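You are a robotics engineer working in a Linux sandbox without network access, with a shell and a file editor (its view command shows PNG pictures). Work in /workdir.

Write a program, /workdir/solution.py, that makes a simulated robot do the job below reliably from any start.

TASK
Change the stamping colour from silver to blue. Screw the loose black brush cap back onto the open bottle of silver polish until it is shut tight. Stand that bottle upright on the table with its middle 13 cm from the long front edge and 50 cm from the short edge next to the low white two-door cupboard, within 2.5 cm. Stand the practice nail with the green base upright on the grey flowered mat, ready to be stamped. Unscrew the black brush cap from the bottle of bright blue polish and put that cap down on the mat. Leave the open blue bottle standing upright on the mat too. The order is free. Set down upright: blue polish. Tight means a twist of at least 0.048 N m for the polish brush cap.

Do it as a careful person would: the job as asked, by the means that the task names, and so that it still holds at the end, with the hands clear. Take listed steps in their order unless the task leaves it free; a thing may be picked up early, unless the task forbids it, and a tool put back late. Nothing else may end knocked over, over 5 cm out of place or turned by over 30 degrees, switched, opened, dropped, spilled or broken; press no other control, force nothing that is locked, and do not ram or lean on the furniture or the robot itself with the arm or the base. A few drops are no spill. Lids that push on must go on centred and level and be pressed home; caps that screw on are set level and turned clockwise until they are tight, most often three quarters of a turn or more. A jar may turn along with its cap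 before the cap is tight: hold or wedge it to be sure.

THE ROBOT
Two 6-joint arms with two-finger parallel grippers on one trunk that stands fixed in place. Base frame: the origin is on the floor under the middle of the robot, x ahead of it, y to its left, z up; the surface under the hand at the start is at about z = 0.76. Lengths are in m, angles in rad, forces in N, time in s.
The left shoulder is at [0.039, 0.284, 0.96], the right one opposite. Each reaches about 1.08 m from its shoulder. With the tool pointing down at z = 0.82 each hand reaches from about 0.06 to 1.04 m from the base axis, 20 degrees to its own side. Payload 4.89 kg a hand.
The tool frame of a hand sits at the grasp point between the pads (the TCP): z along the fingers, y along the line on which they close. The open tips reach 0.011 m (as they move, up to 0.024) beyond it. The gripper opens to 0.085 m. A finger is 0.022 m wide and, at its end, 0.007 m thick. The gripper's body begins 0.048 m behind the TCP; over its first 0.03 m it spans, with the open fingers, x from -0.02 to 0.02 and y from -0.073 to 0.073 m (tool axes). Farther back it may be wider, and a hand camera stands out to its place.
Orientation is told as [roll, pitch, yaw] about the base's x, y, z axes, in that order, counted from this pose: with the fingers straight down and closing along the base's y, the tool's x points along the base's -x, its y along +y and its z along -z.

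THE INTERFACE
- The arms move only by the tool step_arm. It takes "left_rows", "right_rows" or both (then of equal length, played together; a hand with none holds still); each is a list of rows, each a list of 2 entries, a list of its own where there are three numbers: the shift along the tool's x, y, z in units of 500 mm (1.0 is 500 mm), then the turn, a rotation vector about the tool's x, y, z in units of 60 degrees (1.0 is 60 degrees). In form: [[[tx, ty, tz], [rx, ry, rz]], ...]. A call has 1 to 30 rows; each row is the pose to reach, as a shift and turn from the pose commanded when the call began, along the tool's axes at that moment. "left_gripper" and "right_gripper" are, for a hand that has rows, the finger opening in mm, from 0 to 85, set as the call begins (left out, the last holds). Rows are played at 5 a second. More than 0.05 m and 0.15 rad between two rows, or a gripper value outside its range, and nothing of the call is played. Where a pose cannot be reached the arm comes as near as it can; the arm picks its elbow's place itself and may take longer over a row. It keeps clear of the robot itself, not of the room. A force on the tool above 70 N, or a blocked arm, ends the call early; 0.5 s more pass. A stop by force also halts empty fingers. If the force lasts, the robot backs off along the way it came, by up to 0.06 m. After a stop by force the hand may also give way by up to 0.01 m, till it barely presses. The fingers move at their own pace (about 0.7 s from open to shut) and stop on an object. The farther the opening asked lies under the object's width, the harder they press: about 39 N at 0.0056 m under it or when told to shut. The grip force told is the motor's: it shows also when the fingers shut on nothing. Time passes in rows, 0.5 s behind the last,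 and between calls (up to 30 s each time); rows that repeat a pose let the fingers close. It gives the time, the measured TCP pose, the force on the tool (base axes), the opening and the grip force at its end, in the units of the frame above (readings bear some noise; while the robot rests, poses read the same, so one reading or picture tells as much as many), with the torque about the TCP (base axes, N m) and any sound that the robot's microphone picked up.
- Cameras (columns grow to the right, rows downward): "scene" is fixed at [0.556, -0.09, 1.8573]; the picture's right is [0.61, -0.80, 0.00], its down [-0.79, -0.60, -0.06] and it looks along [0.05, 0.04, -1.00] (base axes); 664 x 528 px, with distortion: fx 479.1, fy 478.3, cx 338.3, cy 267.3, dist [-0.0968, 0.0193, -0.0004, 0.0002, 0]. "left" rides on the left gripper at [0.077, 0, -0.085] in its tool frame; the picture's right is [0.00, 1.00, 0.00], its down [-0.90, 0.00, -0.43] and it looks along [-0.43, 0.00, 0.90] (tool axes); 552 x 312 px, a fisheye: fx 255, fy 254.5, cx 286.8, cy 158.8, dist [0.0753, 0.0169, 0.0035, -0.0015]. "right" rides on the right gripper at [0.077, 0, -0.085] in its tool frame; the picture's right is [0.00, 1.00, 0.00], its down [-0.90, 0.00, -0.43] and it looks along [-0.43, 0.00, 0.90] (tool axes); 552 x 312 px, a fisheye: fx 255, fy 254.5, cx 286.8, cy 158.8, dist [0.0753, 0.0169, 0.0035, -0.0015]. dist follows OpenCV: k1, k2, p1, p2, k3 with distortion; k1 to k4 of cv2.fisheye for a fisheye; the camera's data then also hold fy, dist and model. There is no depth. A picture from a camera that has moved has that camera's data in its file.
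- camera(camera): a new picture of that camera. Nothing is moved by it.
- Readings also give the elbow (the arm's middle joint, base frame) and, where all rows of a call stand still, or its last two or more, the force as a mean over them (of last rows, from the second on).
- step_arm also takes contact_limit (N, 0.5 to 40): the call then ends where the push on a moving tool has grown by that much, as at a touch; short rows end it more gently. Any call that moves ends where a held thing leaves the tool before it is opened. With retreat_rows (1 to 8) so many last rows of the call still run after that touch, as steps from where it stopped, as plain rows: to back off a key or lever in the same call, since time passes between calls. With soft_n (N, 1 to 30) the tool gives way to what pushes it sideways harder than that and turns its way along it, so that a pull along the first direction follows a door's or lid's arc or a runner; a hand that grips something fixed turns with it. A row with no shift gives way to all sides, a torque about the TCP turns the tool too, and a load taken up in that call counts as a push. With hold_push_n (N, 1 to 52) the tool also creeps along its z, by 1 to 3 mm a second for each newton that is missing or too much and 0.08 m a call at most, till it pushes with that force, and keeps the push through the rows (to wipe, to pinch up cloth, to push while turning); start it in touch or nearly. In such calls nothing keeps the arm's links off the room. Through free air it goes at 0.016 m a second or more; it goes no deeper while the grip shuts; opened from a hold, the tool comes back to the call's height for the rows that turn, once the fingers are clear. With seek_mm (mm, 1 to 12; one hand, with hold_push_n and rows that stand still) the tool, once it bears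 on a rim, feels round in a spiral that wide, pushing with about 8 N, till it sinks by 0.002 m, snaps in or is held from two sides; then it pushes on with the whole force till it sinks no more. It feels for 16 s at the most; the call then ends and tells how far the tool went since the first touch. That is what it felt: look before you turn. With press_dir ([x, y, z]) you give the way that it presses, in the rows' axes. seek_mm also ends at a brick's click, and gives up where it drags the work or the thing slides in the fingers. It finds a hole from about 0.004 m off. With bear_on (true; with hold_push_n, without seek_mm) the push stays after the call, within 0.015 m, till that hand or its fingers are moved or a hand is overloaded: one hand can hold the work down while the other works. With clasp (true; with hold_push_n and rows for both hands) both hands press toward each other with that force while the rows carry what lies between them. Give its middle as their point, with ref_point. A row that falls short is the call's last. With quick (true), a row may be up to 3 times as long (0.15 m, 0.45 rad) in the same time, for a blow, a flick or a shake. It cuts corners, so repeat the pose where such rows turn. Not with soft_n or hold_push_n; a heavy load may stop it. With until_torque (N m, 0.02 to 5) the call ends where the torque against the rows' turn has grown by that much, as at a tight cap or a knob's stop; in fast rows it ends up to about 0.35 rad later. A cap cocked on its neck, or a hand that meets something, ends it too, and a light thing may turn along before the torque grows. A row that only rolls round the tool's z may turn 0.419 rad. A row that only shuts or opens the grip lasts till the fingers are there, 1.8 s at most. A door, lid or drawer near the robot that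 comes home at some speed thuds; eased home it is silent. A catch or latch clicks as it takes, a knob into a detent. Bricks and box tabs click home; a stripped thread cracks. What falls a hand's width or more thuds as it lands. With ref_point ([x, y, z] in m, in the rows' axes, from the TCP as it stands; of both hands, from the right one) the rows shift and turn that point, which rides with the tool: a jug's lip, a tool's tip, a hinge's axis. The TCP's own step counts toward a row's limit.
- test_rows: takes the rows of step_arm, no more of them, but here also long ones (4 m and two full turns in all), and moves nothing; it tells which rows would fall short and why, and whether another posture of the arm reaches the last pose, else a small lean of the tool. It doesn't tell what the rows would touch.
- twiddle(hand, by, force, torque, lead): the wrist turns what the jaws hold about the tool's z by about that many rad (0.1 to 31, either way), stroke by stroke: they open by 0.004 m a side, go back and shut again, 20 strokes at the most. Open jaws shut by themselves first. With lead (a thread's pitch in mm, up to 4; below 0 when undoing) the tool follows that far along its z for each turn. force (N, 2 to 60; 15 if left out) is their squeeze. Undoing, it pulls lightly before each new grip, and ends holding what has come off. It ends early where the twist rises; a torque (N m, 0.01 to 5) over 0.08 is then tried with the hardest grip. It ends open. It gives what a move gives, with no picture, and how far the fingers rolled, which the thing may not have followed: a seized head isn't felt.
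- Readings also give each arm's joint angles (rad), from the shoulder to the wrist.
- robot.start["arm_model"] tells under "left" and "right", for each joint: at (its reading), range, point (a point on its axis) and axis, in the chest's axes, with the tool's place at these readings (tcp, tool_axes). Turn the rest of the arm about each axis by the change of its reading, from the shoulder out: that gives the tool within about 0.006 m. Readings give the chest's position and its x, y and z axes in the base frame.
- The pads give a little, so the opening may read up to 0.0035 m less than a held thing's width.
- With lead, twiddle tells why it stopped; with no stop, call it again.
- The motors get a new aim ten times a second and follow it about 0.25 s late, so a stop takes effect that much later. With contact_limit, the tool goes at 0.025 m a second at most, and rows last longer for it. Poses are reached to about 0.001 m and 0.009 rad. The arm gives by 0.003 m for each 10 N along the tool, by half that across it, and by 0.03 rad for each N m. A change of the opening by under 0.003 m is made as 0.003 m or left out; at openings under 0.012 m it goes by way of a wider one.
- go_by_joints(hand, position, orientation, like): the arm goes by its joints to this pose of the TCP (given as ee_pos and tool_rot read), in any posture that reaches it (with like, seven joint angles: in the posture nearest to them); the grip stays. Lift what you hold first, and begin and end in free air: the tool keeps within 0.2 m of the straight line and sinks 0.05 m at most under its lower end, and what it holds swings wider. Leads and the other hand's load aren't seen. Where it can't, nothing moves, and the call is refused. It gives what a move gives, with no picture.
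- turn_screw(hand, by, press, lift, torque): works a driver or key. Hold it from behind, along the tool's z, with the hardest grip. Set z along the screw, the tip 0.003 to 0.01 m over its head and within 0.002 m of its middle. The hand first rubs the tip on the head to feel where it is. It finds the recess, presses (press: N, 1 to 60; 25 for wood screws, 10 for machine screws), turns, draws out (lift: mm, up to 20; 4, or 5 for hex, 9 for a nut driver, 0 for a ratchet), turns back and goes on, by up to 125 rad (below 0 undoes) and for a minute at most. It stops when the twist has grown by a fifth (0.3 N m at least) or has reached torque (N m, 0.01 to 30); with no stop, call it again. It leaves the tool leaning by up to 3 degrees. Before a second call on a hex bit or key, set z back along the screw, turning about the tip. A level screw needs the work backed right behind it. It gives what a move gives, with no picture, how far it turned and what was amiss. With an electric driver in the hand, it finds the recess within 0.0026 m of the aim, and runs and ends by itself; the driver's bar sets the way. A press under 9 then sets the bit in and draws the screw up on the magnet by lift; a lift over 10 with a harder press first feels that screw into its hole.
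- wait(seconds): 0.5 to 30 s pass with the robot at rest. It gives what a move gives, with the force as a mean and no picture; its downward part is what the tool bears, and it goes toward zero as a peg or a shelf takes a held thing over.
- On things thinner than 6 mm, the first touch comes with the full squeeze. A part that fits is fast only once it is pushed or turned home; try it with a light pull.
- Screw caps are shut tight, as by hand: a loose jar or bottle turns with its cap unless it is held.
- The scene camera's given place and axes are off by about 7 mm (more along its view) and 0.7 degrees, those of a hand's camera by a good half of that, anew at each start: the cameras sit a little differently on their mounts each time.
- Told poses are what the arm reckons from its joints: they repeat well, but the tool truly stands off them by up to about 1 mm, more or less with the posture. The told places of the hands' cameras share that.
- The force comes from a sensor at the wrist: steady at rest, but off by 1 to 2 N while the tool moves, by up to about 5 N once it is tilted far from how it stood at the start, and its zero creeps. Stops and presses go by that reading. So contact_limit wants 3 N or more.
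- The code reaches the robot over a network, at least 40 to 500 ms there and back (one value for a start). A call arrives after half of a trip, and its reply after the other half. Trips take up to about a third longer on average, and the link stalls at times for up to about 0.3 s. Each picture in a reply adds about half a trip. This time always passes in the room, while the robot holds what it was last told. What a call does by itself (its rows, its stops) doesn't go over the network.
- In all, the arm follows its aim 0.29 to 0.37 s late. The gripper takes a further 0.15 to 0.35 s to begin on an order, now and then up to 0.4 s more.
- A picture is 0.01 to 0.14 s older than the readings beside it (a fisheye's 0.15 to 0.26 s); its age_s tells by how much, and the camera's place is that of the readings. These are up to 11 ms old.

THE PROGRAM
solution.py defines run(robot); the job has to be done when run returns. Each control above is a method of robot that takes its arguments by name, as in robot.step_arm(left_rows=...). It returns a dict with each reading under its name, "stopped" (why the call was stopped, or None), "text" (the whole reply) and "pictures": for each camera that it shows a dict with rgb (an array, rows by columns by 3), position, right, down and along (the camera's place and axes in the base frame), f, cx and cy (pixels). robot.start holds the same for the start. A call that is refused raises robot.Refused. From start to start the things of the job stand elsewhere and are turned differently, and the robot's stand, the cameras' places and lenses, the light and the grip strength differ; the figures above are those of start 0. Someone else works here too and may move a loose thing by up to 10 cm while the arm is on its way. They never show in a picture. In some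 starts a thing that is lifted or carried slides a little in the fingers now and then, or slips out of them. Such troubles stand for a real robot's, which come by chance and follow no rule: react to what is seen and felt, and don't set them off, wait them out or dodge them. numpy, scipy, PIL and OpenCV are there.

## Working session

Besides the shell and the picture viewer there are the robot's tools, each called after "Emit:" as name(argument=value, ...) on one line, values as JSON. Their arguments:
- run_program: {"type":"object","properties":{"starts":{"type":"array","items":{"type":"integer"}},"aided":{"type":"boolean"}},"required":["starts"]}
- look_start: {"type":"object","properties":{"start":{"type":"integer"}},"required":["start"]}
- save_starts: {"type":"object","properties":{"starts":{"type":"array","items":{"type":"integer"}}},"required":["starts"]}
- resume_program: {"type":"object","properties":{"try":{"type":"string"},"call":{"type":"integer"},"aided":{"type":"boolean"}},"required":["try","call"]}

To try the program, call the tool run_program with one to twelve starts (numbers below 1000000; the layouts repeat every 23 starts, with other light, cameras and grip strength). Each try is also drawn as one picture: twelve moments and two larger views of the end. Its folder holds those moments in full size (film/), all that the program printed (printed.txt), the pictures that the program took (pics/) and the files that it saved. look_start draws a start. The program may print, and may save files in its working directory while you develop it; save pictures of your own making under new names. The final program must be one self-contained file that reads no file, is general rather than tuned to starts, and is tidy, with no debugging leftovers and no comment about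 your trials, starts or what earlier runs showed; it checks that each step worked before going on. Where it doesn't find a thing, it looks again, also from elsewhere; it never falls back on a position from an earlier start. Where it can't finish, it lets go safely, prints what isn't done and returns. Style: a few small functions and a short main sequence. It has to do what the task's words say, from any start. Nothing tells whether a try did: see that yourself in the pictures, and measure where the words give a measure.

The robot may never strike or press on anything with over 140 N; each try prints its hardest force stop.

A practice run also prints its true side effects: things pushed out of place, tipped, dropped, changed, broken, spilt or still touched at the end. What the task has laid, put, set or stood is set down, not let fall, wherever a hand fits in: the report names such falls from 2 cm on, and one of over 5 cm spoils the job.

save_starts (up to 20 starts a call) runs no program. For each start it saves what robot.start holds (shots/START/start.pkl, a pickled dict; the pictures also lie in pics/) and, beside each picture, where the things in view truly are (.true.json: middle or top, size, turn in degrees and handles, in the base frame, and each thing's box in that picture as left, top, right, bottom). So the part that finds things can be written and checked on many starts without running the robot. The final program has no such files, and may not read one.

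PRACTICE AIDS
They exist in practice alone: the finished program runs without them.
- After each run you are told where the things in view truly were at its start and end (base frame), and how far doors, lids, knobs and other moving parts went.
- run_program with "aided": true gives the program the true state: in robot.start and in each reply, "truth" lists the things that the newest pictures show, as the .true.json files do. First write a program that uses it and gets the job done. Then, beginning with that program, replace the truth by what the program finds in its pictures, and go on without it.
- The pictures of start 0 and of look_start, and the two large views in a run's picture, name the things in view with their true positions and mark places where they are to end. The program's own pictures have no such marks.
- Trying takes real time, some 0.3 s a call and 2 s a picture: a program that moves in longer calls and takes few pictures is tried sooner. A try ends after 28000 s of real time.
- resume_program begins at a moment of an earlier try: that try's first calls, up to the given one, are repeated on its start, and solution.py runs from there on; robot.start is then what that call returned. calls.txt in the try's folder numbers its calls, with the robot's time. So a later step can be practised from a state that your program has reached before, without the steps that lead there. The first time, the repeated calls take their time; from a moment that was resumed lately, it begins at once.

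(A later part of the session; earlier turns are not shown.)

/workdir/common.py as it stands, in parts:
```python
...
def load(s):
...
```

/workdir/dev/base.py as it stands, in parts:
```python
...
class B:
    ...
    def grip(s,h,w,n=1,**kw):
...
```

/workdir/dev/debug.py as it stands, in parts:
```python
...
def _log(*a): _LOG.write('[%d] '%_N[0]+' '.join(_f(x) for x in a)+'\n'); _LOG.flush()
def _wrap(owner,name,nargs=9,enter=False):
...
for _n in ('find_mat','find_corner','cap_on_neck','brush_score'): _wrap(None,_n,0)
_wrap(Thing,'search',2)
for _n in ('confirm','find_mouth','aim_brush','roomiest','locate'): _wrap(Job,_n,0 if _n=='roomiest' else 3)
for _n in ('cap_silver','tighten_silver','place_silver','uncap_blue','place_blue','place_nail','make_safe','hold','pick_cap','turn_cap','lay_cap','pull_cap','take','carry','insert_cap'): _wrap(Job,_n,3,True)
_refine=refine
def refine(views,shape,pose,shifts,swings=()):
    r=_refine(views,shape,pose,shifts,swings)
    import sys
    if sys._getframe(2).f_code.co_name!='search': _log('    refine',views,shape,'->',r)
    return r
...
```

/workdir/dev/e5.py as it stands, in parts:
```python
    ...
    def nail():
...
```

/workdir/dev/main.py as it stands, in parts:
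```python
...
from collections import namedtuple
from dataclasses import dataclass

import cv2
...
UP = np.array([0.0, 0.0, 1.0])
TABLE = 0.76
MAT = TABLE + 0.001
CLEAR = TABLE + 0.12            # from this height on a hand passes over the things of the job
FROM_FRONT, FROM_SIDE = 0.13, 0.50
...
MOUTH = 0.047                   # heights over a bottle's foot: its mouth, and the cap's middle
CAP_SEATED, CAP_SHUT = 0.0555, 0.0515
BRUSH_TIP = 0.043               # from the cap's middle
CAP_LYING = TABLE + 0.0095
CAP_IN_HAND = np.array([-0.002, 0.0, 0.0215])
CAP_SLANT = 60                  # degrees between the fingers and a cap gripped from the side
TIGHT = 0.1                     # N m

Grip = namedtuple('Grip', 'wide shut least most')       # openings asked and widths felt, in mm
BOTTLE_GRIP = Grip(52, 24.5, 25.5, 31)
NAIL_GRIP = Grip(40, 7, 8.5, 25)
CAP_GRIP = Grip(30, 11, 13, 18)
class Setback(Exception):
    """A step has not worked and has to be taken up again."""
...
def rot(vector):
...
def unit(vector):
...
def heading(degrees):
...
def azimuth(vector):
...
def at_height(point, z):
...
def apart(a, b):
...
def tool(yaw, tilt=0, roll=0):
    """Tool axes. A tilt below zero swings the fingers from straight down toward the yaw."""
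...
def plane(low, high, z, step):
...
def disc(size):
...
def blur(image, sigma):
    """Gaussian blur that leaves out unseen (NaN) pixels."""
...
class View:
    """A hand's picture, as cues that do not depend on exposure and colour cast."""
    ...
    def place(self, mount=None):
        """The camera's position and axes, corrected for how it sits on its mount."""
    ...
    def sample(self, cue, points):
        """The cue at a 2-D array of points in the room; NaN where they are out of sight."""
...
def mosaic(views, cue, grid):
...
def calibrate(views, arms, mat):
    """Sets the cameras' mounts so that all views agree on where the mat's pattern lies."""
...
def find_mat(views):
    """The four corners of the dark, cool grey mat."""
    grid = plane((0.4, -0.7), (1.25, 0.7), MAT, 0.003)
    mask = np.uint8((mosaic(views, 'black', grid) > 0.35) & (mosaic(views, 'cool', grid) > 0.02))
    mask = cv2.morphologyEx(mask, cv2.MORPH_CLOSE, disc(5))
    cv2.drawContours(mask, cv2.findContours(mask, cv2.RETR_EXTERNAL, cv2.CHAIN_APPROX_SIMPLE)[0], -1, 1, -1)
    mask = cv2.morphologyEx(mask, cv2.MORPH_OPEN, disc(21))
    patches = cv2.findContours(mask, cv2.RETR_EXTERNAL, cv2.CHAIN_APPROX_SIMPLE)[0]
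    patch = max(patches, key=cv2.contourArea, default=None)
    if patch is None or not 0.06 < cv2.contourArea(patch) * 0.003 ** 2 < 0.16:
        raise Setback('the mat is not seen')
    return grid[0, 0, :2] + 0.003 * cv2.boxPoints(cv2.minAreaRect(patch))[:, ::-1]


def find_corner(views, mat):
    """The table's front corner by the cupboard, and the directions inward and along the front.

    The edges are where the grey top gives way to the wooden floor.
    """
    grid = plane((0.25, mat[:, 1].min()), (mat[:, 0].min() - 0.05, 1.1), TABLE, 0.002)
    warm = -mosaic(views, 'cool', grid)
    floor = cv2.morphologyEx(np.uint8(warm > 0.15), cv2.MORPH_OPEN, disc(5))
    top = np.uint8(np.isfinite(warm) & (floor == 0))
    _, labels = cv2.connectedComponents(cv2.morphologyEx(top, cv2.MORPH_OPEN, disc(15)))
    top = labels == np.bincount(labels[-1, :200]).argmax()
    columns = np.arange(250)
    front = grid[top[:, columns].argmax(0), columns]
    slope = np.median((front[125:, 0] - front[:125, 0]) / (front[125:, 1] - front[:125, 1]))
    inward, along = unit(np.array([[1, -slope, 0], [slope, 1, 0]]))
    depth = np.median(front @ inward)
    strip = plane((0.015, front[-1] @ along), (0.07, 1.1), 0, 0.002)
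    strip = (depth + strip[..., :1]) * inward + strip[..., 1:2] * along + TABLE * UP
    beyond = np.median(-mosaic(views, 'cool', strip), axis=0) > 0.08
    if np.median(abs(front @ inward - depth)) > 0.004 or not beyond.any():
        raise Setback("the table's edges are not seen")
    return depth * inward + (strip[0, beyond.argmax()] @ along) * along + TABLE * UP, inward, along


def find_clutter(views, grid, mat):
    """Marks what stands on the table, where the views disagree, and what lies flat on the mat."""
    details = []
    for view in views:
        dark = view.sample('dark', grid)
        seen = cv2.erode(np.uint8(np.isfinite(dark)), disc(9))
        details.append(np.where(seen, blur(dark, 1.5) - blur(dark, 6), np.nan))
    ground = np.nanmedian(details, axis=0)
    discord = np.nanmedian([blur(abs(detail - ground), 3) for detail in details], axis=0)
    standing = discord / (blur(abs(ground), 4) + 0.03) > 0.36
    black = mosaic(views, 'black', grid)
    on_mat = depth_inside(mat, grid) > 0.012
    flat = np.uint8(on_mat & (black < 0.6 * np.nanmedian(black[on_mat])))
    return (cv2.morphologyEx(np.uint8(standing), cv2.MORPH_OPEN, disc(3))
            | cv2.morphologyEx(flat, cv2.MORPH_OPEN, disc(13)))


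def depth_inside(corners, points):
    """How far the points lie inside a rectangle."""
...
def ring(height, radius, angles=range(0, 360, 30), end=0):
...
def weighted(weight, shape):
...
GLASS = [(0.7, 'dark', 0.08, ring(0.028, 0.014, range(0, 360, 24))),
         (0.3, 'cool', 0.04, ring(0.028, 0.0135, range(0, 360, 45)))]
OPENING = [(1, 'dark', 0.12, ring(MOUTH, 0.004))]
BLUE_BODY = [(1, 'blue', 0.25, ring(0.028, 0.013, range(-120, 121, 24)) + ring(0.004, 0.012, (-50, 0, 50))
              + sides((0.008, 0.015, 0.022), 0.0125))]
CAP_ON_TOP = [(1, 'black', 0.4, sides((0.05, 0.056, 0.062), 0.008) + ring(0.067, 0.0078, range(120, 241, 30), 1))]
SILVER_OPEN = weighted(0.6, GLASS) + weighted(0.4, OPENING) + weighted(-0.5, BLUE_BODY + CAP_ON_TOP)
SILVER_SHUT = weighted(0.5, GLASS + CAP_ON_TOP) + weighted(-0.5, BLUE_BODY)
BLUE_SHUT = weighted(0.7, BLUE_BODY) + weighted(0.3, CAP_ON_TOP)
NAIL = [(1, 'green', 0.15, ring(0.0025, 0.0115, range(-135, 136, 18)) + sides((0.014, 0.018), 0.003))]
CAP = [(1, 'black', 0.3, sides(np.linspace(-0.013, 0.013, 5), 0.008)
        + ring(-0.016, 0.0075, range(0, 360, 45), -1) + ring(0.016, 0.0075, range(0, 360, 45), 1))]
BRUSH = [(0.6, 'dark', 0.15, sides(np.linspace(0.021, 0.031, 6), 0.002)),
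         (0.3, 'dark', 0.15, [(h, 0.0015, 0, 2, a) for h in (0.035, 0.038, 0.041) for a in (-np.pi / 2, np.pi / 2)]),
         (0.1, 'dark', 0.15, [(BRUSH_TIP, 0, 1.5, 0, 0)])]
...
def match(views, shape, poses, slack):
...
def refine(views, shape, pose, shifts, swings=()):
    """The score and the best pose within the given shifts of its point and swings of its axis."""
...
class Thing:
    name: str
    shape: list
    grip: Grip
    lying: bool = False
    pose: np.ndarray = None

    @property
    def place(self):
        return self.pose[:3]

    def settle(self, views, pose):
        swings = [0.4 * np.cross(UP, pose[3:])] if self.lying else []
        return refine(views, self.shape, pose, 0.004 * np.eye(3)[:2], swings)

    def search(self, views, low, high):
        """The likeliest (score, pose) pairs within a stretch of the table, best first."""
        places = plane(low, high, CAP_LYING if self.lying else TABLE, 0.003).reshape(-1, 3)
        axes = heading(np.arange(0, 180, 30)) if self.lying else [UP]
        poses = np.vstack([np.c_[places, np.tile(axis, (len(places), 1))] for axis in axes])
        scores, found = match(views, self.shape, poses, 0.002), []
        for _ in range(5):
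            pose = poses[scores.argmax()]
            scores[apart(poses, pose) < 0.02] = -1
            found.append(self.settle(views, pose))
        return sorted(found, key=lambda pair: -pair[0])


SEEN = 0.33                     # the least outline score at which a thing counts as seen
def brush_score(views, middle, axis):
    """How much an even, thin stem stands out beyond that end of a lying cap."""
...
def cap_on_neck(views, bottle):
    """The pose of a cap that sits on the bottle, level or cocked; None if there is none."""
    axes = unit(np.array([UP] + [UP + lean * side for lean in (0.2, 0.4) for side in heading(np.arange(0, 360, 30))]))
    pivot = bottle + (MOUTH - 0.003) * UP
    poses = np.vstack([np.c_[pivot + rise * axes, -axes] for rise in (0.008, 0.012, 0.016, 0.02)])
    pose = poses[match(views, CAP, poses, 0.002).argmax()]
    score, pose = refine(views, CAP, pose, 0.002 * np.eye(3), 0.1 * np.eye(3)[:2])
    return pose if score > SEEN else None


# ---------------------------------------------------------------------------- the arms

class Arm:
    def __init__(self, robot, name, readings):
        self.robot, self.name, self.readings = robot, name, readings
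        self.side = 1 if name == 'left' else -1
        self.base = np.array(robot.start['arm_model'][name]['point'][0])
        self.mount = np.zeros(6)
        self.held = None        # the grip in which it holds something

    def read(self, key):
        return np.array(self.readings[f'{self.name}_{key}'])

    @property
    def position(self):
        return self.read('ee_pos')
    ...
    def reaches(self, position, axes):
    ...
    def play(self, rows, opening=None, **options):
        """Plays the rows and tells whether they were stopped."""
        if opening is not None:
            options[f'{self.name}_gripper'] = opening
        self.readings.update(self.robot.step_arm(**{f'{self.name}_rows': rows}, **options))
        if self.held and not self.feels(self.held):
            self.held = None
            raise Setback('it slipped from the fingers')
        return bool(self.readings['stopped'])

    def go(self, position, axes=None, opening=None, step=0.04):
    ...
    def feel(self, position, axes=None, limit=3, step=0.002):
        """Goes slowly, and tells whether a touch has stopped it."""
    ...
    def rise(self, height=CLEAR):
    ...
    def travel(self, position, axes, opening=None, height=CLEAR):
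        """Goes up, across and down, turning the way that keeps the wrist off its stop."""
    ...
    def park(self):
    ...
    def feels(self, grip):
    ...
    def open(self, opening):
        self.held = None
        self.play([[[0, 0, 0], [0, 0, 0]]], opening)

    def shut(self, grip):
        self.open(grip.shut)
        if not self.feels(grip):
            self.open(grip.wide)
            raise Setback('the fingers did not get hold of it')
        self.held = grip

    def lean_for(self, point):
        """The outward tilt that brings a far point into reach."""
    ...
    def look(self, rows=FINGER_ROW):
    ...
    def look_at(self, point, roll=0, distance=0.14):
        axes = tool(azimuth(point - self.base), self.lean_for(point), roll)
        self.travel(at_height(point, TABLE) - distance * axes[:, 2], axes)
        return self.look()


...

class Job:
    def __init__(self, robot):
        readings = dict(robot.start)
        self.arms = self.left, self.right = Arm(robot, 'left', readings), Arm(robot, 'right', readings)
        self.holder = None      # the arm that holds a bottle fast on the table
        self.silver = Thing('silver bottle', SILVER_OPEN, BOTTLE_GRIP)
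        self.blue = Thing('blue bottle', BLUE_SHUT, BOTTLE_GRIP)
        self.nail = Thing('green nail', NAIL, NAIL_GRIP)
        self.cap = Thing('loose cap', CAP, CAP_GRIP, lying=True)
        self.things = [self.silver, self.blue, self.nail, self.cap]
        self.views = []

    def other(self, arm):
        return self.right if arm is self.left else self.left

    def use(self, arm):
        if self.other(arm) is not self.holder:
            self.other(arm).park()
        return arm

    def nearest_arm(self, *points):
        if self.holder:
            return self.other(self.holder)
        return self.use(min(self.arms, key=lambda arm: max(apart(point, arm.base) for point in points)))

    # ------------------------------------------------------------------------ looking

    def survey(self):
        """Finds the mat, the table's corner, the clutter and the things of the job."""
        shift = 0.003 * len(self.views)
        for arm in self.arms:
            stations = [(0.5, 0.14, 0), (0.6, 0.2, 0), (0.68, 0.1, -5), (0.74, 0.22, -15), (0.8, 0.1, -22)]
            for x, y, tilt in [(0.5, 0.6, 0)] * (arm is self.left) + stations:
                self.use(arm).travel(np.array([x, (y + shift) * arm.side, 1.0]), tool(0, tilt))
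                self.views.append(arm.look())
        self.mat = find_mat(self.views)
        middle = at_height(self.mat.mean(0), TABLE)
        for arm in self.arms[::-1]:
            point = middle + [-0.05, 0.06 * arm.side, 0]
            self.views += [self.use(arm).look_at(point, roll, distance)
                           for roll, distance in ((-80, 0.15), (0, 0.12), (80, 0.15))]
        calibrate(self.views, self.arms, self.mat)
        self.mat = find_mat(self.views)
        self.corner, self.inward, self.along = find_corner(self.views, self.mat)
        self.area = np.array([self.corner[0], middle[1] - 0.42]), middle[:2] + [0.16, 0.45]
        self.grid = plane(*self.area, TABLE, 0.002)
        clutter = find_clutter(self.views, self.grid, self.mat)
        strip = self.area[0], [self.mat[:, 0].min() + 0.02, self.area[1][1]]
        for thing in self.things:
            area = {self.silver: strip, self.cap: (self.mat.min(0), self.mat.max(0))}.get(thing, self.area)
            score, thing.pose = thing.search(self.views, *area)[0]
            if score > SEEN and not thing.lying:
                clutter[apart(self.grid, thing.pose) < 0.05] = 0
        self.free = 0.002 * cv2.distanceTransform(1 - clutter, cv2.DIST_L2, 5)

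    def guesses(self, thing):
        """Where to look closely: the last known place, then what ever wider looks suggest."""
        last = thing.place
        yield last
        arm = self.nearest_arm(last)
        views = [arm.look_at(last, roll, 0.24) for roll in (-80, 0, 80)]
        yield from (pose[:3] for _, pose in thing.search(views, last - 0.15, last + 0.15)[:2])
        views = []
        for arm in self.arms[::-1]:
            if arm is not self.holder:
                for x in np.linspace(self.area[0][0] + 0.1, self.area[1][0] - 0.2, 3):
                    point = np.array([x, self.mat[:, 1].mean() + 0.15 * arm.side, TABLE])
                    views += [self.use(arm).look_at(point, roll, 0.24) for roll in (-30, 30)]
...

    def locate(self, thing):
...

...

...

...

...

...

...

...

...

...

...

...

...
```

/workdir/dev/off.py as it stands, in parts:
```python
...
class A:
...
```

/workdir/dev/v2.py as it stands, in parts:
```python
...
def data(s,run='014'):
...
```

View /workdir/view/a.png

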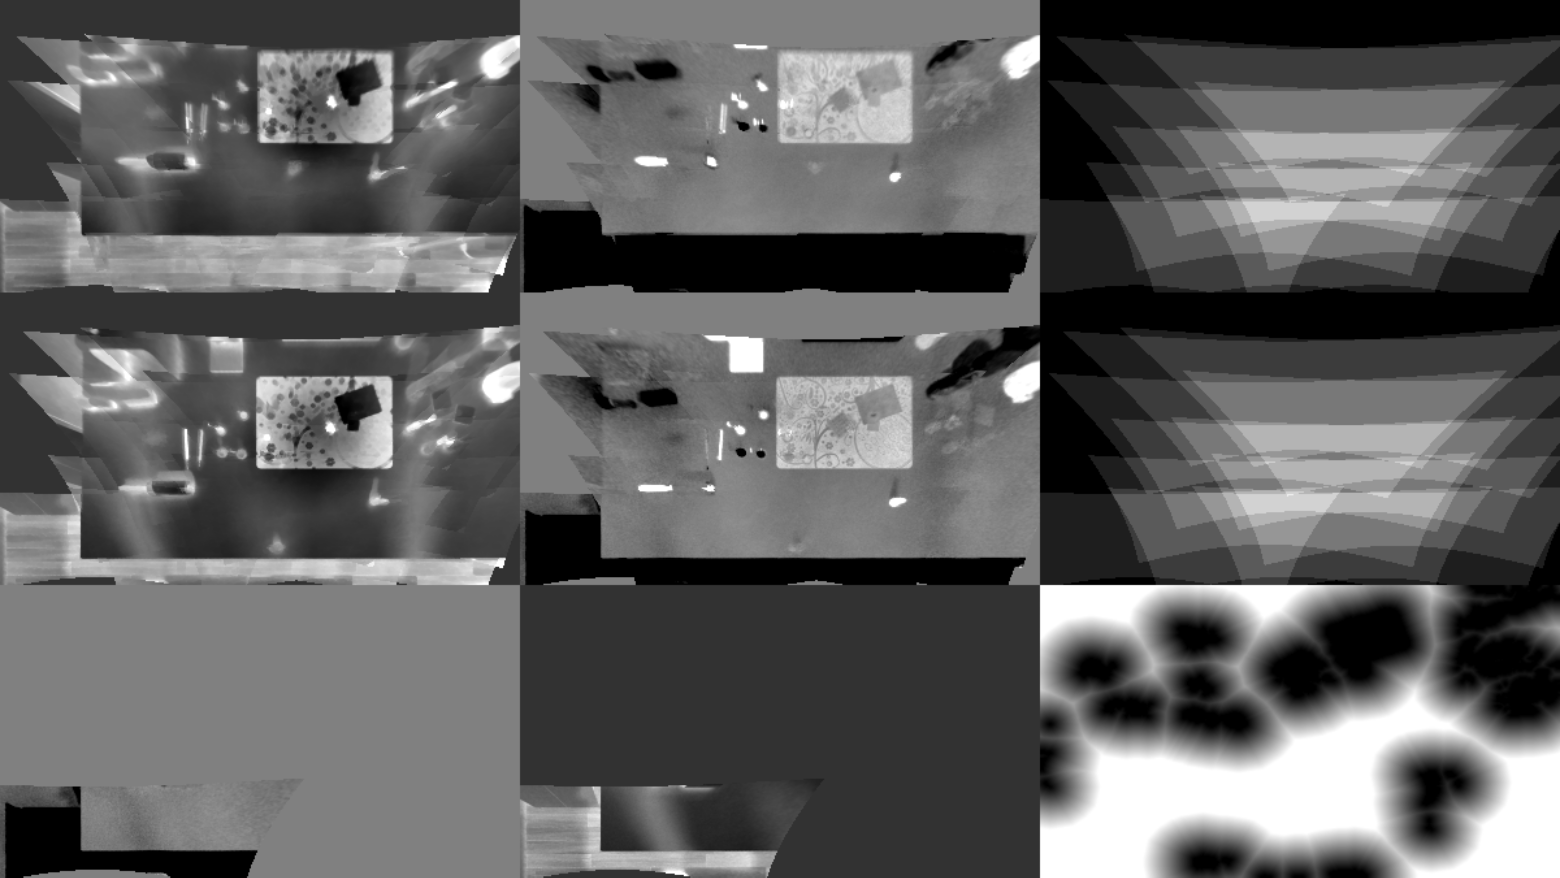

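```bash
cd /workdir && python3 - <<'E'
s=open('dev/main.py').read()
def rep(a,b,n=1):
    global s
    assert s.count(a)==n,(a,s.count(a)); s=s.replace(a,b)
rep("from dataclasses import dataclass\n","from contextlib import suppress\nfrom dataclasses import dataclass\n")
rep("BOTTLE_GRIP = Grip(52, 24.5, 25.5, 31)","BOTTLE_GRIP = Grip(52, 23.5, 24.7, 31)")
rep("TIGHT = 0.1  ","TIGHT = 0.09 ")
rep("""    mask = np.uint8((mosaic(views, 'black', grid) > 0.35) & (mosaic(views, 'cool', grid) > 0.02))
    mask = cv2.morphologyEx(mask, cv2.MORPH_CLOSE, disc(5))
""","""    mask = np.uint8(blur(mosaic(views, 'cool', grid), 1.5) > 0.045)
""")
rep('"""The four corners of the dark, cool grey mat."""','"""The four corners of the mat, whose grey is cooler than the table\'s."""')
a=s.index("    grid = plane((0.25, mat[:, 1].min())"); b=s.index("def find_clutter")
s=s[:a]+'''    def floor(points):
        return np.nanmin([view.sample('cool', points) for view in views], axis=0) < -0.22

    grid = plane((0.25, mat[:, 1].min()), (mat[:, 0].min(), mat[:, 1].max() + 0.1), TABLE, 0.002)
    wood = cv2.morphologyEx(np.uint8(floor(grid)), cv2.MORPH_OPEN, np.ones((7, 35)))
    front = grid[len(grid) - 1 - wood[::-1].argmax(0), np.arange(grid.shape[1])]
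    steps = front[100:] - front[:-100]
    slope = np.median(steps[:, 0] / steps[:, 1])
    inward, along = unit(np.array([[1, -slope, 0], [slope, 1, 0]]))
    depth = np.median(front @ inward)
    strip = plane((depth + 0.01, front[-1] @ along), (depth + 0.04, 1.1), TABLE, 0.002) @ [inward, along, UP]
    beyond = cv2.erode(np.uint8(floor(strip).mean(0) > 0.6), np.ones(9), anchor=(0, 0)).ravel()
    if np.median(abs(front @ inward - depth)) > 0.004 or not beyond.any():
        raise Setback("the table's edges are not seen")
    return strip[0, beyond.argmax()] - 0.01 * inward, inward, along


'''+s[b:]
rep("""SILVER_OPEN = weighted(0.6, GLASS) + weighted(0.4, OPENING) + weighted(-0.5, BLUE_BODY + CAP_ON_TOP)
SILVER_SHUT = weighted(0.5, GLASS + CAP_ON_TOP) + weighted(-0.5, BLUE_BODY)
""","""COLOURED = [(1, 'cool', 0.6, ring(0.028, 0.0135, range(0, 360, 45)))]
SILVER_BODY = GLASS + weighted(-0.8, COLOURED)
SILVER_OPEN = weighted(0.6, GLASS) + weighted(0.4, OPENING) + weighted(-0.7, COLOURED + CAP_ON_TOP)
""")
rep("    pose: np.ndarray = None\n","    pose: np.ndarray = None\n    leads: tuple = ()           # other places where the survey saw something like it\n")
rep("self.held = None        # the grip in which it holds something","self.held = None")
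rep("""        if self.held and not self.feels(self.held):
            self.held = None
            raise Setback('it slipped from the fingers')
""","""        if self.held:
            self.held.pose[:2] = (self.position + 0.015 * self.axes[:, 2])[:2]
            if not self.feels(self.held.grip):
                name, self.held = self.held.name, None
                raise Setback(f'the {name} has slipped from the fingers')
""")
rep("""        self.held = grip

""","""
""")
rep("""        axes = tool(azimuth(point - self.base), self.lean_for(point), roll)
""","""        tilt = self.lean_for(point) if distance < 0.18 else -25     # stays under the lamp
        axes = tool(azimuth(point - self.base), tilt, roll)
""")
a=s.index("class Job:")
s=s[:a]+'''class Job:
    def __init__(self, robot):
        readings = dict(robot.start)
        self.arms = self.left, self.right = Arm(robot, 'left', readings), Arm(robot, 'right', readings)
        self.holder = None      # the arm that holds a bottle fast on the table
        self.silver = Thing('silver bottle', SILVER_OPEN, BOTTLE_GRIP)
        self.blue = Thing('blue bottle', BLUE_SHUT, BOTTLE_GRIP)
        self.nail = Thing('green nail', NAIL, NAIL_GRIP)
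        self.cap = Thing('loose cap', CAP, CAP_GRIP, lying=True)
        self.things = [self.silver, self.blue, self.nail, self.cap]
        self.views = []

    def other(self, arm):
        return self.right if arm is self.left else self.left

    def use(self, arm):
        self.other(arm).park()
        return arm

    def nearest_arm(self, *points):
        return self.use(min(self.arms, key=lambda arm: max(apart(point, arm.base) for point in points)))

    # ------------------------------------------------------------------------ looking

    def survey(self):
        """Finds the mat, the table's corner, the clutter and the things of the job."""
        shift = 0.003 * len(self.views)
        for arm in self.arms:
            stations = [(0.5, 0.14, 0), (0.6, 0.2, 0), (0.68, 0.1, -5), (0.74, 0.22, -15), (0.8, 0.1, -22)]
            for x, y, tilt in [(0.5, 0.6, 0)] * (arm is self.left) + stations:
                self.use(arm).travel(np.array([x, (y + shift) * arm.side, 1.0]), tool(0, tilt))
                self.views.append(arm.look())
        self.mat = find_mat(self.views)
        middle = at_height(self.mat.mean(0), TABLE)
        for arm in self.arms[::-1]:
            point = middle + [-0.05, 0.06 * arm.side, 0]
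            self.views += [self.use(arm).look_at(point, roll, distance)
                           for roll, distance in ((-80, 0.15), (0, 0.12), (80, 0.15))]
        calibrate(self.views, self.arms, self.mat)
        self.mat = find_mat(self.views)
        self.corner, self.inward, self.along = find_corner(self.views, self.mat)
        self.area = np.array([self.corner[0], middle[1] - 0.42]), middle[:2] + [0.16, 0.45]
        self.grid = plane(*self.area, TABLE, 0.002)
        clutter = find_clutter(self.views, self.grid, self.mat)
        for thing in self.things:
            found = thing.search(self.views, *self.area_of(thing))
            thing.pose, thing.leads = found[0][1], [pose[:3] for score, pose in found[1:3] if score > 0.8 * SEEN]
            if found[0][0] > SEEN and not thing.lying:
                clutter[apart(self.grid, thing.pose) < 0.05] = 0
        self.free = 0.002 * cv2.distanceTransform(1 - clutter, cv2.DIST_L2, 5)

    def area_of(self, thing):
        """Where to look for a thing: the bottles in use stand in front of the other ones."""
        low, high = self.area
        if thing.grip is BOTTLE_GRIP:
            return low, np.array([self.mat[:, 0].min() + 0.02, high[1]])
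        return (np.array([low[0], self.mat[:, 1].min()]), high) if thing.lying else (low, high)

    def guesses(self, thing):
        """Where to look closely: the last known place, then what ever wider looks suggest."""
        last, leads, thing.leads = thing.place.copy(), thing.leads, ()
        yield last
        arm = self.nearest_arm(last)
        views = [arm.look_at(last, roll, 0.22) for roll in (-80, 0, 80)]
        yield from (pose[:3] for score, pose in thing.search(views, last - 0.14, last + 0.14)[:2] if score > 0.8 * SEEN)
        yield from leads
        low, high = self.area_of(thing)
        views = []
        for arm in self.arms[::-1]:
            for x in np.linspace(low[0] + 0.08, min(high[0] - 0.08, 0.95), 3):
                point = np.array([x, self.mat[:, 1].mean() + 0.15 * arm.side, TABLE])
                views += [self.use(arm).look_at(point, roll, 0.22) for roll in (-40, 40)]
        yield from (pose[:3] for _, pose in thing.search(views, low, high)[:3])

    def locate(self, thing):
        """Finds the thing afresh, and gives the close views in which it was seen."""
        for guess in self.guesses(thing):
            arm = self.nearest_arm(guess)
            views = [arm.look_at(guess, roll) for roll in ((-70, 0, 70) if thing.lying else (-55, 55))]
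            score, pose = thing.search(views, guess - 0.03, guess + 0.03)[0]
            if score > SEEN:
                if thing.lying:
                    pose[3:] = max(pose[3:], -pose[3:], key=lambda axis: brush_score(views, pose[:3], axis))
                thing.pose, thing.leads = pose, ()
                return views
        raise Setback(f'the {thing.name} is not found')

    def confirm(self, arm, thing):
        """Checks with one more picture that the thing is where it is thought to be."""
        score, pose = thing.settle([arm.look()], thing.pose)
        if score < 0.8 * SEEN or apart(pose, thing.pose) > 0.005:
            raise Setback(f'the {thing.name} is not where it was expected')

    # ------------------------------------------------------------------------ planning

    def room(self, points, but):
        """The distance from the points to the nearest thing other than the given one."""
        cells = np.int32((points[..., :2] - self.grid[0, 0, :2]) / 0.002)
        cells = np.clip(cells, 0, np.array(self.free.shape) - 1)
        distances = [self.free[cells[..., 0], cells[..., 1]]]
        for thing in self.things:
            if thing is not but and thing.pose is not None:
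                middle = thing.place + 0.012 * thing.pose[3:]
                distances.append(apart(points, middle) - (0.03 if thing.lying else 0.016))
        return np.min(distances, axis=0)

    def roomiest(self, spots, near, thing, needs):
        """The spot closest to `near` among those with room, given as (offset, radius) pairs."""
        lack = sum(np.maximum(radius - self.room(spots + offset, thing), 0) for offset, radius in needs)
        return spots[np.argmin(lack + 0.04 * apart(spots, near))]

    def mat_spot(self, arm, thing, near, needs, reach):
        spots = plane(self.mat.min(0), self.mat.max(0), MAT, 0.005).reshape(-1, 3)
        spots = spots[(depth_inside(self.mat, spots) > 0.045) & (apart(spots, arm.base) < reach)]
        return self.roomiest(spots, near, thing, needs)

    def work_spot(self, bottle, holder):
        """A place near the front edge where both hands can get at a bottle."""
        nearest = max(self.corner[0] + 0.08, 0.52)
        spots = plane((nearest, -0.1), (max(nearest + 0.02, 0.62), 0.1), TABLE, 0.005).reshape(-1, 3)
        needs = [(length * heading(70 * holder.side), 0.075) for length in (0, 0.07, 0.14, 0.21)]
        needs.append((0.06 * heading(-28 * holder.side), 0.06))
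        return self.roomiest(spots, np.array([max(nearest + 0.01, 0.56), -0.02 * holder.side]), bottle, needs)

    def finger_axes(self, arm, thing, place, tilt):
        """Tool axes that keep the open fingers away from the thing's neighbours."""
        ahead = azimuth(place - arm.base)

        def merit(turn):
            fingers = place + np.outer([-0.045, -0.025, 0.025, 0.045], heading(ahead + turn + 90))
            return min(self.room(fingers, thing).min(), 0.035) - 0.00005 * abs(turn)

        widest = 30 if tilt else 90
        return tool(ahead + max(range(-widest, widest + 1, 15), key=merit), tilt)

    # ------------------------------------------------------------------------ carrying

    def take(self, arm, thing, position, axes):
        arm.travel(position + 0.07 * UP, axes, thing.grip.wide)
        self.confirm(arm, thing)
        if arm.feel(position, axes, limit=4, step=0.003):
            if arm.position[2] > position[2] + 0.003:
                raise Setback('the fingers met something on their way down')
            arm.go(arm.position + 0.001 * UP, axes)
        arm.shut(thing.grip)
        arm.held = thing

    def set_down(self, arm, position, axes):
        arm.go(position + 0.025 * UP, axes, step=0.02)
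        arm.feel(position - 0.004 * UP, axes, step=0.0015)
        arm.open(arm.held.grip.wide)
        arm.go(position + 0.075 * UP, axes)

    def stand(self, thing, choose_goal, yaw=None):
        """Stands an upright thing at a goal that is chosen once the thing has been found."""
        self.locate(thing)
        start, goal = thing.place.copy(), choose_goal()
        if apart(start, goal) < 0.008:
            return
        arm = self.nearest_arm(start, goal)
        tilt = arm.lean_for(start) if thing is self.nail else 0
        height, depth = (0.028, 0.009) if thing is self.nail else (0.032, 0)
        axes = self.finger_axes(arm, thing, start, tilt)
        self.take(arm, thing, start + height * UP - depth * axes[:, 2], axes)
        lift = 0.035 if self.room(np.linspace(start, goal, 40), thing).min() > 0.035 else 0.085
        arm.go(arm.position + lift * UP, step=0.015)
        axes = self.finger_axes(arm, thing, goal, tilt) if yaw is None else tool(yaw)
        position = goal + height * UP - depth * axes[:, 2]
        arm.go(position + lift * UP, axes, step=0.025)
        self.set_down(arm, position, axes)
        self.locate(thing)
        if apart(thing.place, goal) > 0.012:
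            raise Setback(f'the {thing.name} does not stand where it should')

    def picking_pose(self, yaw):
        axes = tool(yaw, CAP_SLANT - 90)
        return self.cap.place - axes @ CAP_IN_HAND, axes

    def pick_cap(self, arm):
        """Picks up the lying cap with its brush pointing away from the wrist, turning it if need be."""
        for _ in range(3):
            self.locate(self.cap)
            brush = azimuth(self.cap.pose[3:])
            if abs(brush) < 110 and self.use(arm).reaches(*self.picking_pose(brush)):
                self.take(arm, self.cap, *self.picking_pose(brush))
                arm.go(arm.position + 0.035 * UP, step=0.015)
                return
            self.turn_cap(brush)
        raise Setback('the cap lies out of reach')

    def turn_cap(self, brush):
        """Lays the cap down nearer, with its brush pointing away from the robot."""
        backward = abs(brush) > 90
        position, axes = self.picking_pose(brush + 180 * backward)
        arm = self.nearest_arm(position - 0.25 * axes[:, 2])
        self.take(arm, self.cap, position, axes)
        self.lay_cap(arm, -130 * arm.side if backward else 0, on_mat=False, backward=backward)

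    def lay_cap(self, arm, yaw, on_mat, backward=False):
        """Lays the held cap down flat on a free place."""
        axes, brush = tool(yaw, CAP_SLANT - 90), heading(yaw + 180 * backward)
        needs = [(0 * UP, 0.05), (0.03 * brush, 0.025), (-0.12 * heading(yaw), 0.05)]
        near = np.array([self.mat[:, 0].min(), self.mat[:, 1].mean() - 0.03])
        if on_mat:
            spot = self.mat_spot(arm, self.cap, near, needs, reach=1.0)
        else:
            spots = plane((self.corner[0] + 0.1, -0.3), (min(near[0] - 0.05, 0.7), 0.3), TABLE, 0.01)
            spot = self.roomiest(spots.reshape(-1, 3), near, self.cap, needs + [(-0.12 * brush, 0.05)])
        position = at_height(spot, CAP_LYING) - axes @ CAP_IN_HAND
        arm.travel(position + 0.03 * UP, axes)
        self.set_down(arm, position, axes)

    # ------------------------------------------------------------------------ two hands at a bottle

    def bring(self, bottle, holder):
        self.stand(bottle, lambda: self.work_spot(bottle, holder), yaw=-20 * holder.side)

    def hold(self, bottle, holder):
        """Grips the bottle from the side, low down, and leaves it standing."""
        arm, axes = self.other(holder), tool(70 * holder.side, 68)
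        arm.travel(at_height(bottle.place, CLEAR + 0.01) + 0.1 * heading(28 * arm.side), self.side_grip(arm))
        position = bottle.place + 0.019 * UP - 0.012 * axes[:, 2]
        holder.travel(position + 0.06 * heading(70 * holder.side) + 0.01 * UP, axes, 60)
        self.holder = holder
        self.confirm(holder, bottle)
        if holder.feel(position, axes, limit=5, step=0.005):
            raise Setback('the holding hand met something')
        holder.shut(bottle.grip)
        bottle.pose[:3] += axes[:, 1] * (axes[:, 1] @ (holder.position - bottle.place))

    def let_go(self):
        holder, self.holder = self.holder, None
        if holder:
            holder.open(50)
            holder.go(holder.position + 0.07 * heading(70 * holder.side) + 0.015 * UP)
            holder.park()

    def side_grip(self, arm):
        return tool(28 * arm.side, CAP_SLANT)

    def look_at_neck(self, arm, bottle):
        """Takes the working hand aside and gives the pose of the cap on the held bottle."""
        axes = self.side_grip(arm)
        position = bottle.place + (CAP_SEATED + 0.01) * UP - axes @ CAP_IN_HAND - 0.05 * axes[:, 2]
        if arm.axes[2, 2] < -0.9:
            arm.travel(position, axes, height=TABLE + 0.14)
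        else:
            arm.go(position, axes)
        cap = cap_on_neck([self.holder.look(rows=None), arm.look(rows=None)], bottle.place)
        if cap is None:
            raise Setback('no cap is seen on the bottle')
        return cap

    def find_mouth(self, bottle, views):
        """The held bottle's mouth: each camera tells where it lies across its line of sight."""
        mouth = bottle.place.copy()
        for view in views:
            across = unit(view.axes[:, 0] * [1, 1, 0])
            score, pose = refine([view], OPENING, np.r_[mouth, UP], [0.0015 * across, 0.002 * UP])
            if score > 0.2:
                mouth[:2] = pose[:2]
        return mouth

    def aim_brush(self, arm, bottle):
        """Holds the cap upright with its brush over the mouth; gives the cap's middle."""
        above, axes = (MOUTH + 0.012 + BRUSH_TIP) * UP, self.side_grip(arm)
        middle, axis, mouth = CAP_IN_HAND, axes.T @ -UP, bottle.place
        for _ in range(4):
            arm.go(mouth + above - axes @ middle, axes)
            view, axes = self.holder.look(rows=None), arm.axes
            ahead = np.cross(UP, axes[:, 1])
            cap = find_brush(view, np.r_[arm.position + axes @ middle, axes @ axis], ahead)
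            middle, axis = axes.T @ (cap[:3] - arm.position), axes.T @ cap[3:]
            mouth = self.find_mouth(bottle, [arm.look(rows=None), view])
            if apart(mouth, cap[:3] + BRUSH_TIP * cap[3:]) < 0.0008 and abs(cap[3:] @ ahead) < 0.04:
                break
            axes = rot(np.cross(cap[3:], -UP)) @ axes
        return cap[:3]

    def insert_cap(self, arm, bottle):
        """Lowers the brush into the bottle, seats the cap on the neck and lets go of it."""
        for nudge in (0, 0, 0.001, -0.001, 0.002, -0.002):
            middle = self.aim_brush(arm, bottle)
            start, axes = arm.position + nudge * arm.axes[:, 1], arm.axes
            seated = start + (TABLE + CAP_SEATED - middle[2]) * UP
            if nudge:
                arm.go(start, axes)
            arm.feel(seated, axes, step=0.0015)
            for _ in range(3):
                if arm.position[2] > seated[2] + 0.012:
                    break
                arm.play([STILL] * 3, hold_push_n=8, seek_mm=3, press_dir=list(axes.T @ -UP))
                if arm.position[2] < seated[2] + 0.003:
                    arm.open(36)
                    return
                arm.go(seated + 0.009 * UP, axes)
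                arm.feel(seated, axes, step=0.001)
            arm.go(start, axes, step=0.01)
        raise Setback('the cap does not go onto the neck')

    def pull_cap(self, arm, bottle):
        """Grips the cap that sits loose on the held bottle from the side and lifts it off."""
        cap, upright = self.look_at_neck(arm, bottle), self.side_grip(arm)
        across = upright[:, 1]
        axes = rot(across * np.clip(across @ np.cross(-UP, cap[3:]), -0.25, 0.25)) @ upright
        position = cap[:3] - across * (across @ (cap[:3] - bottle.place)) - axes @ CAP_IN_HAND
        arm.go(position - 0.04 * axes[:, 2], axes, 44)
        arm.feel(position, axes, limit=5, step=0.004)
        arm.shut(CAP_GRIP)
        arm.held, self.cap.pose = self.cap, np.r_[at_height(bottle.place, CAP_LYING), heading(0)]
        lifted = bottle.place + (MOUTH + 0.012 + BRUSH_TIP) * UP - upright @ CAP_IN_HAND
        if arm.feel(lifted, upright, limit=8, step=0.003):
            arm.open(36)
            raise Setback('the cap does not come off')

    def stroke(self, arm, bottle, way, **options):
        """Grips the cap from above and gives it a quarter turn, anticlockwise for way = 1."""
        position = bottle.place + 0.076 * UP
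        axes = tool(70 * self.holder.side - 45 * way)
        if apart(arm.position, position) > 0.01:
            arm.travel(position + 0.03 * UP, axes, 26, height=TABLE + 0.14)
            if arm.feel(position, axes, limit=4, step=0.004):
                raise Setback('the fingers met the cap from above')
        else:
            arm.go(position, axes)
        arm.shut(CAP_GRIP._replace(shut=12.5))
        rows = [[[0, 0, -way * 0.0007 * part / 0.5], [0, 0, -way * 1.5 * part]] for part in np.arange(1, 13) / 12]
        return arm.play(rows, **options)

    def screw_on(self, arm, bottle):
        """Turns the cap clockwise until it resists in two strokes running."""
        resisted = 0
        for _ in range(16):
            resisted = resisted + 1 if self.stroke(arm, bottle, -1, until_torque=TIGHT) else 0
            arm.open(24)
            if resisted == 2:
                return
        raise Setback('the cap does not get tight')

    def unscrew(self, arm, bottle):
        """Turns the cap anticlockwise until it gives to a light pull."""
        for _ in range(16):
            self.stroke(arm, bottle, 1)
            position = arm.position
            fast = arm.feel(position + 0.004 * UP, limit=3.5, step=0.001)
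            arm.go(position)
            arm.open(24)
            if not fast:
                return
        raise Setback('the cap does not come loose')

    def cap_seen_on(self, bottle):
        return cap_on_neck(self.locate(bottle), bottle.place)

    # ------------------------------------------------------------------------ the steps

    def shut_silver(self):
        arm, bottle = self.right, self.silver
        cap = self.cap_seen_on(bottle) if bottle.shape is SILVER_BODY else None
        if cap is None:
            self.bring(bottle, self.left)
            self.pick_cap(arm)
        self.hold(bottle, self.left)
        bottle.shape = SILVER_BODY
        if cap is not None and not sits_level(cap):
            self.pull_cap(arm, bottle)
        if arm.held:
            self.insert_cap(arm, bottle)
        if not sits_level(self.look_at_neck(arm, bottle)):
            raise Setback('the cap does not sit level')
        self.screw_on(arm, bottle)
        if self.look_at_neck(arm, bottle)[2] > TABLE + CAP_SHUT + 0.002:
            self.unscrew(arm, bottle)
            raise Setback('the cap has jammed before it was down')
        self.let_go()
        self.cap.pose = None

    def place_silver(self):
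        self.stand(self.silver, lambda: self.corner + FROM_FRONT * self.inward - FROM_SIDE * self.along)

    def open_blue(self):
        arm, bottle = self.left, self.blue
        if bottle.shape is BLUE_SHUT:
            self.bring(bottle, self.right)
            cap = np.r_[bottle.place + CAP_SHUT * UP, -UP]
        else:
            cap = self.cap_seen_on(bottle)
        if cap is None:
            self.pick_cap(arm)
        else:
            self.hold(bottle, self.right)
            bottle.shape = BLUE_BODY
            if sits_level(cap):
                self.unscrew(arm, bottle)
            self.pull_cap(arm, bottle)
            self.let_go()
        self.lay_cap(arm, -20, on_mat=True)
        self.locate(self.cap)
        if depth_inside(self.mat, self.cap.place) < 0.02:
            raise Setback('the cap has rolled off the mat')

    def place_blue(self):
        near = self.mat.min(0)
        self.stand(self.blue, lambda: self.mat_spot(self.right, self.blue, near, [(0 * UP, 0.05)], reach=0.88))

    def place_nail(self):
        self.stand(self.nail, lambda: self.mat_spot(self.left, self.nail, self.nail.place, [(0 * UP, 0.05)], reach=0.9))

    def make_safe(self):
        """Sets down whatever is held and takes the hands away."""
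        for arm in self.arms:
            with suppress(Setback):
                if arm is self.holder:
                    continue
                if arm.held not in (None, self.cap):
                    arm.feel(at_height(arm.position, TABLE + 0.025), step=0.003)
                if arm.held is not self.cap and arm.read('width') < 0.032:
                    arm.open(40)
                arm.rise(TABLE + 0.14)
        with suppress(Setback):
            self.let_go()
        for arm in self.arms:
            with suppress(Setback):
                if arm.held:
                    self.lay_cap(arm, 0, on_mat=False)

    def attempt(self, step, tries=5):
        for _ in range(tries):
            try:
                step()
                return True
            except Setback as setback:
                print(f'{step.__name__}: {setback}')
                self.make_safe()
        return False


def run(robot):
    warnings.simplefilter('ignore', RuntimeWarning)
    job = Job(robot)
    steps = {job.shut_silver: 'screwing the cap onto the silver bottle',
             job.place_silver: 'standing the silver bottle in its place',
             job.open_blue: 'unscrewing the blue cap and laying it on the mat',
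             job.place_blue: 'standing the blue bottle on the mat',
             job.place_nail: 'standing the green nail on the mat'}
    surveyed = job.attempt(job.survey, tries=2)
    undone = [words for step, words in steps.items() if not (surveyed and job.attempt(step))]
    for arm in job.arms:
        with suppress(Setback):
            arm.park()
    print('Not done: ' + '; '.join(undone) if undone else 'Done.')
'''
rep('''    return pose if score > SEEN else None

''','''    return pose if score > SEEN else None


def sits_level(cap):
    return -cap[5] > 0.985 and cap[2] < TABLE + CAP_SEATED + 0.004


def find_brush(view, guess, ahead):
    """The pose of the held cap, which can only slide and swing in the plane between the fingers."""
    poses = np.array([guess + np.r_[shift * ahead, swing * ahead]
                      for shift in np.arange(-0.008, 0.009, 0.002) for swing in np.arange(-0.4, 0.41, 0.04)])
    pose = poses[match([view], BRUSH, poses, 0.001).argmax()]
    score, pose = refine([view], BRUSH, pose, [0.002 * ahead, 0.006 * UP], [0.08 * ahead])
    if score < SEEN:
        raise Setback('the brush is not seen under the cap')
    return pose

''')
rep("self.play([[[0, 0, 0], [0, 0, 0]]], opening)","self.play([STILL], opening)")
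rep("Grip = namedtuple","STILL = [[0, 0, 0], [0, 0, 0]]  # a row without motion\n\nGrip = namedtuple")
open('dev/main.py','w').write(s)
s=open('dev/debug.py').read()
rep("for _n in ('confirm','find_mouth','aim_brush','roomiest','locate'): _wrap(Job,_n,0 if _n=='roomiest' else 3)","for _n in ('aim_brush','roomiest'): _wrap(Job,_n,0)")
rep("('cap_silver','tighten_silver','place_silver','uncap_blue','place_blue','place_nail','make_safe','hold','pick_cap','turn_cap','lay_cap','pull_cap','take','carry','insert_cap')","('shut_silver','place_silver','open_blue','place_blue','place_nail','make_safe','hold','pick_cap','turn_cap','lay_cap','pull_cap','take','insert_cap','screw_on','unscrew')")
rep("_wrap(Thing,'search',2)","""_search=Thing.search
def _search2(self,views,low,high):
    r=_search(self,views,low,high); _log('search',self.name,views[0],'n%d'%len(views),r[0][0],r[0][1][:2],'az %.0f'%azimuth(r[0][1][3:]) if self.lying else '','2nd',r[1][0],r[1][1][:2].round(2)); return r
Thing.search=_search2
def print(*a):
    import builtins; builtins.print('[%d]'%_N[0],*a); _log('PRINT',*a)""")
rep("    if sys._getframe(2).f_code.co_name!='search': _log","    if sys._getframe(2).f_code.co_name not in ('search','_wrap','g'): _log")
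open('dev/debug.py','w').write(s)
E
cat dev/main.py dev/debug.py > solution.py
python3 - <<'E'
import sys; sys.path.insert(0,'/workdir/dev')
from off import *
for r in ('016_start1','016_start4'):
    V,J,arms=views(r); V=V[:17 if r[-1]=='4' else 11]
    m=find_mat(V); print(m.ravel(), find_corner(V,m))
    t=Thing('s',SILVER_OPEN,None); print([(round(s,2),p[:2]) for s,p in t.search(V,(0.43,-0.5),(m[:,0].min()+.02,0.35))])
for s in range(1,7):
    P,T=pickle.load(open(f'/workdir/runs/014_start{s}/data.pkl','rb')); arms=[A('left',np.zeros(6)),A('right',np.zeros(6))]
    V=[(p[5],View(arms[p[0]=='right'],p[1],190)) for p in P if p[0]!='scene']
    m=find_mat([v for k,v in V]); calibrate([v for k,v in V],arms,m); c=np.array(T['silver stamping polish']['centre'][:2])
    print(s,m.mean(0)-T['flowered work mat']['centre'][:2],np.ptp(m,axis=0),find_corner([v for k,v in V],m)[0][:2]-T['flowered work mat']['centre'][:2]-[-.423,.75],end=' ')
    for sh in (SILVER_OPEN,SILVER_BODY):
        f=Thing('s',sh,None).search([v for k,v in V if k=='silver'][1:],c-.03,c+.03); print('%.2f'%f[0][0],((f[0][1][:2]-c)*1000).round(1),'%.2f'%f[1][0],end=' | ')
    f=Thing('s',SILVER_OPEN,None).search([v for k,v in V if k=='survey'],m.mean(0)-[.42,.42],m.mean(0)+[-.12,.45]); print(['%.2f %d'%(a,norm(b[:2]-c)*1000) for a,b in f[:2]])
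E
```

```text
[ 0.808 -0.307  0.808  0.104  1.087  0.104  1.087 -0.307] (array([0.53 , 0.651, 0.76 ]), array([ 1., -0.,  0.]), array([0., 1., 0.]))
[(np.float64(0.39), array([ 0.7278, -0.0099])), (np.float64(0.31), array([0.7385, 0.292 ])), (np.float64(0.28), array([ 0.7077, -0.2619])), (np.float64(0.28), array([0.7055, 0.3297])), (np.float64(0.27), array([0.7049, 0.3067]))]
[ 0.709 -0.307  0.709  0.107  0.988  0.107  0.988 -0.307] (array([0.428, 0.651, 0.76 ]), array([ 1., -0.,  0.]), array([0., 1., 0.]))
[(np.float64(0.4), array([0.4611, 0.0452])), (np.float64(0.34), array([0.6375, 0.2908])), (np.float64(0.2), array([0.6453, 0.2738])), (np.float64(0.2), array([0.6064, 0.3454])), (np.float64(0.19), array([0.604 , 0.3196]))]
1 [0.001  0.0015] [0.282 0.405] [0.003 0.001] 0.54 [-0.3  0.2] 0.13 | 0.49 [-0.6  0.5] 0.18 | ['0.40 1', '0.32 102']
2 [0.0085 0.0015] [0.285 0.405] [-0.0011  0.001 ] 0.47 [ 0.6 -1.1] 0.11 | 0.38 [ 0.4 -1.2] 0.19 | ['0.47 1', '0.34 307']Traceback (most recent call last):
  File "<stdin>", line 11, in <module>
  File "/workdir/dev/main.py", line 223, in find_corner
    raise Setback("the table's edges are not seen")
main.Setback: the table's edges are not seen
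```

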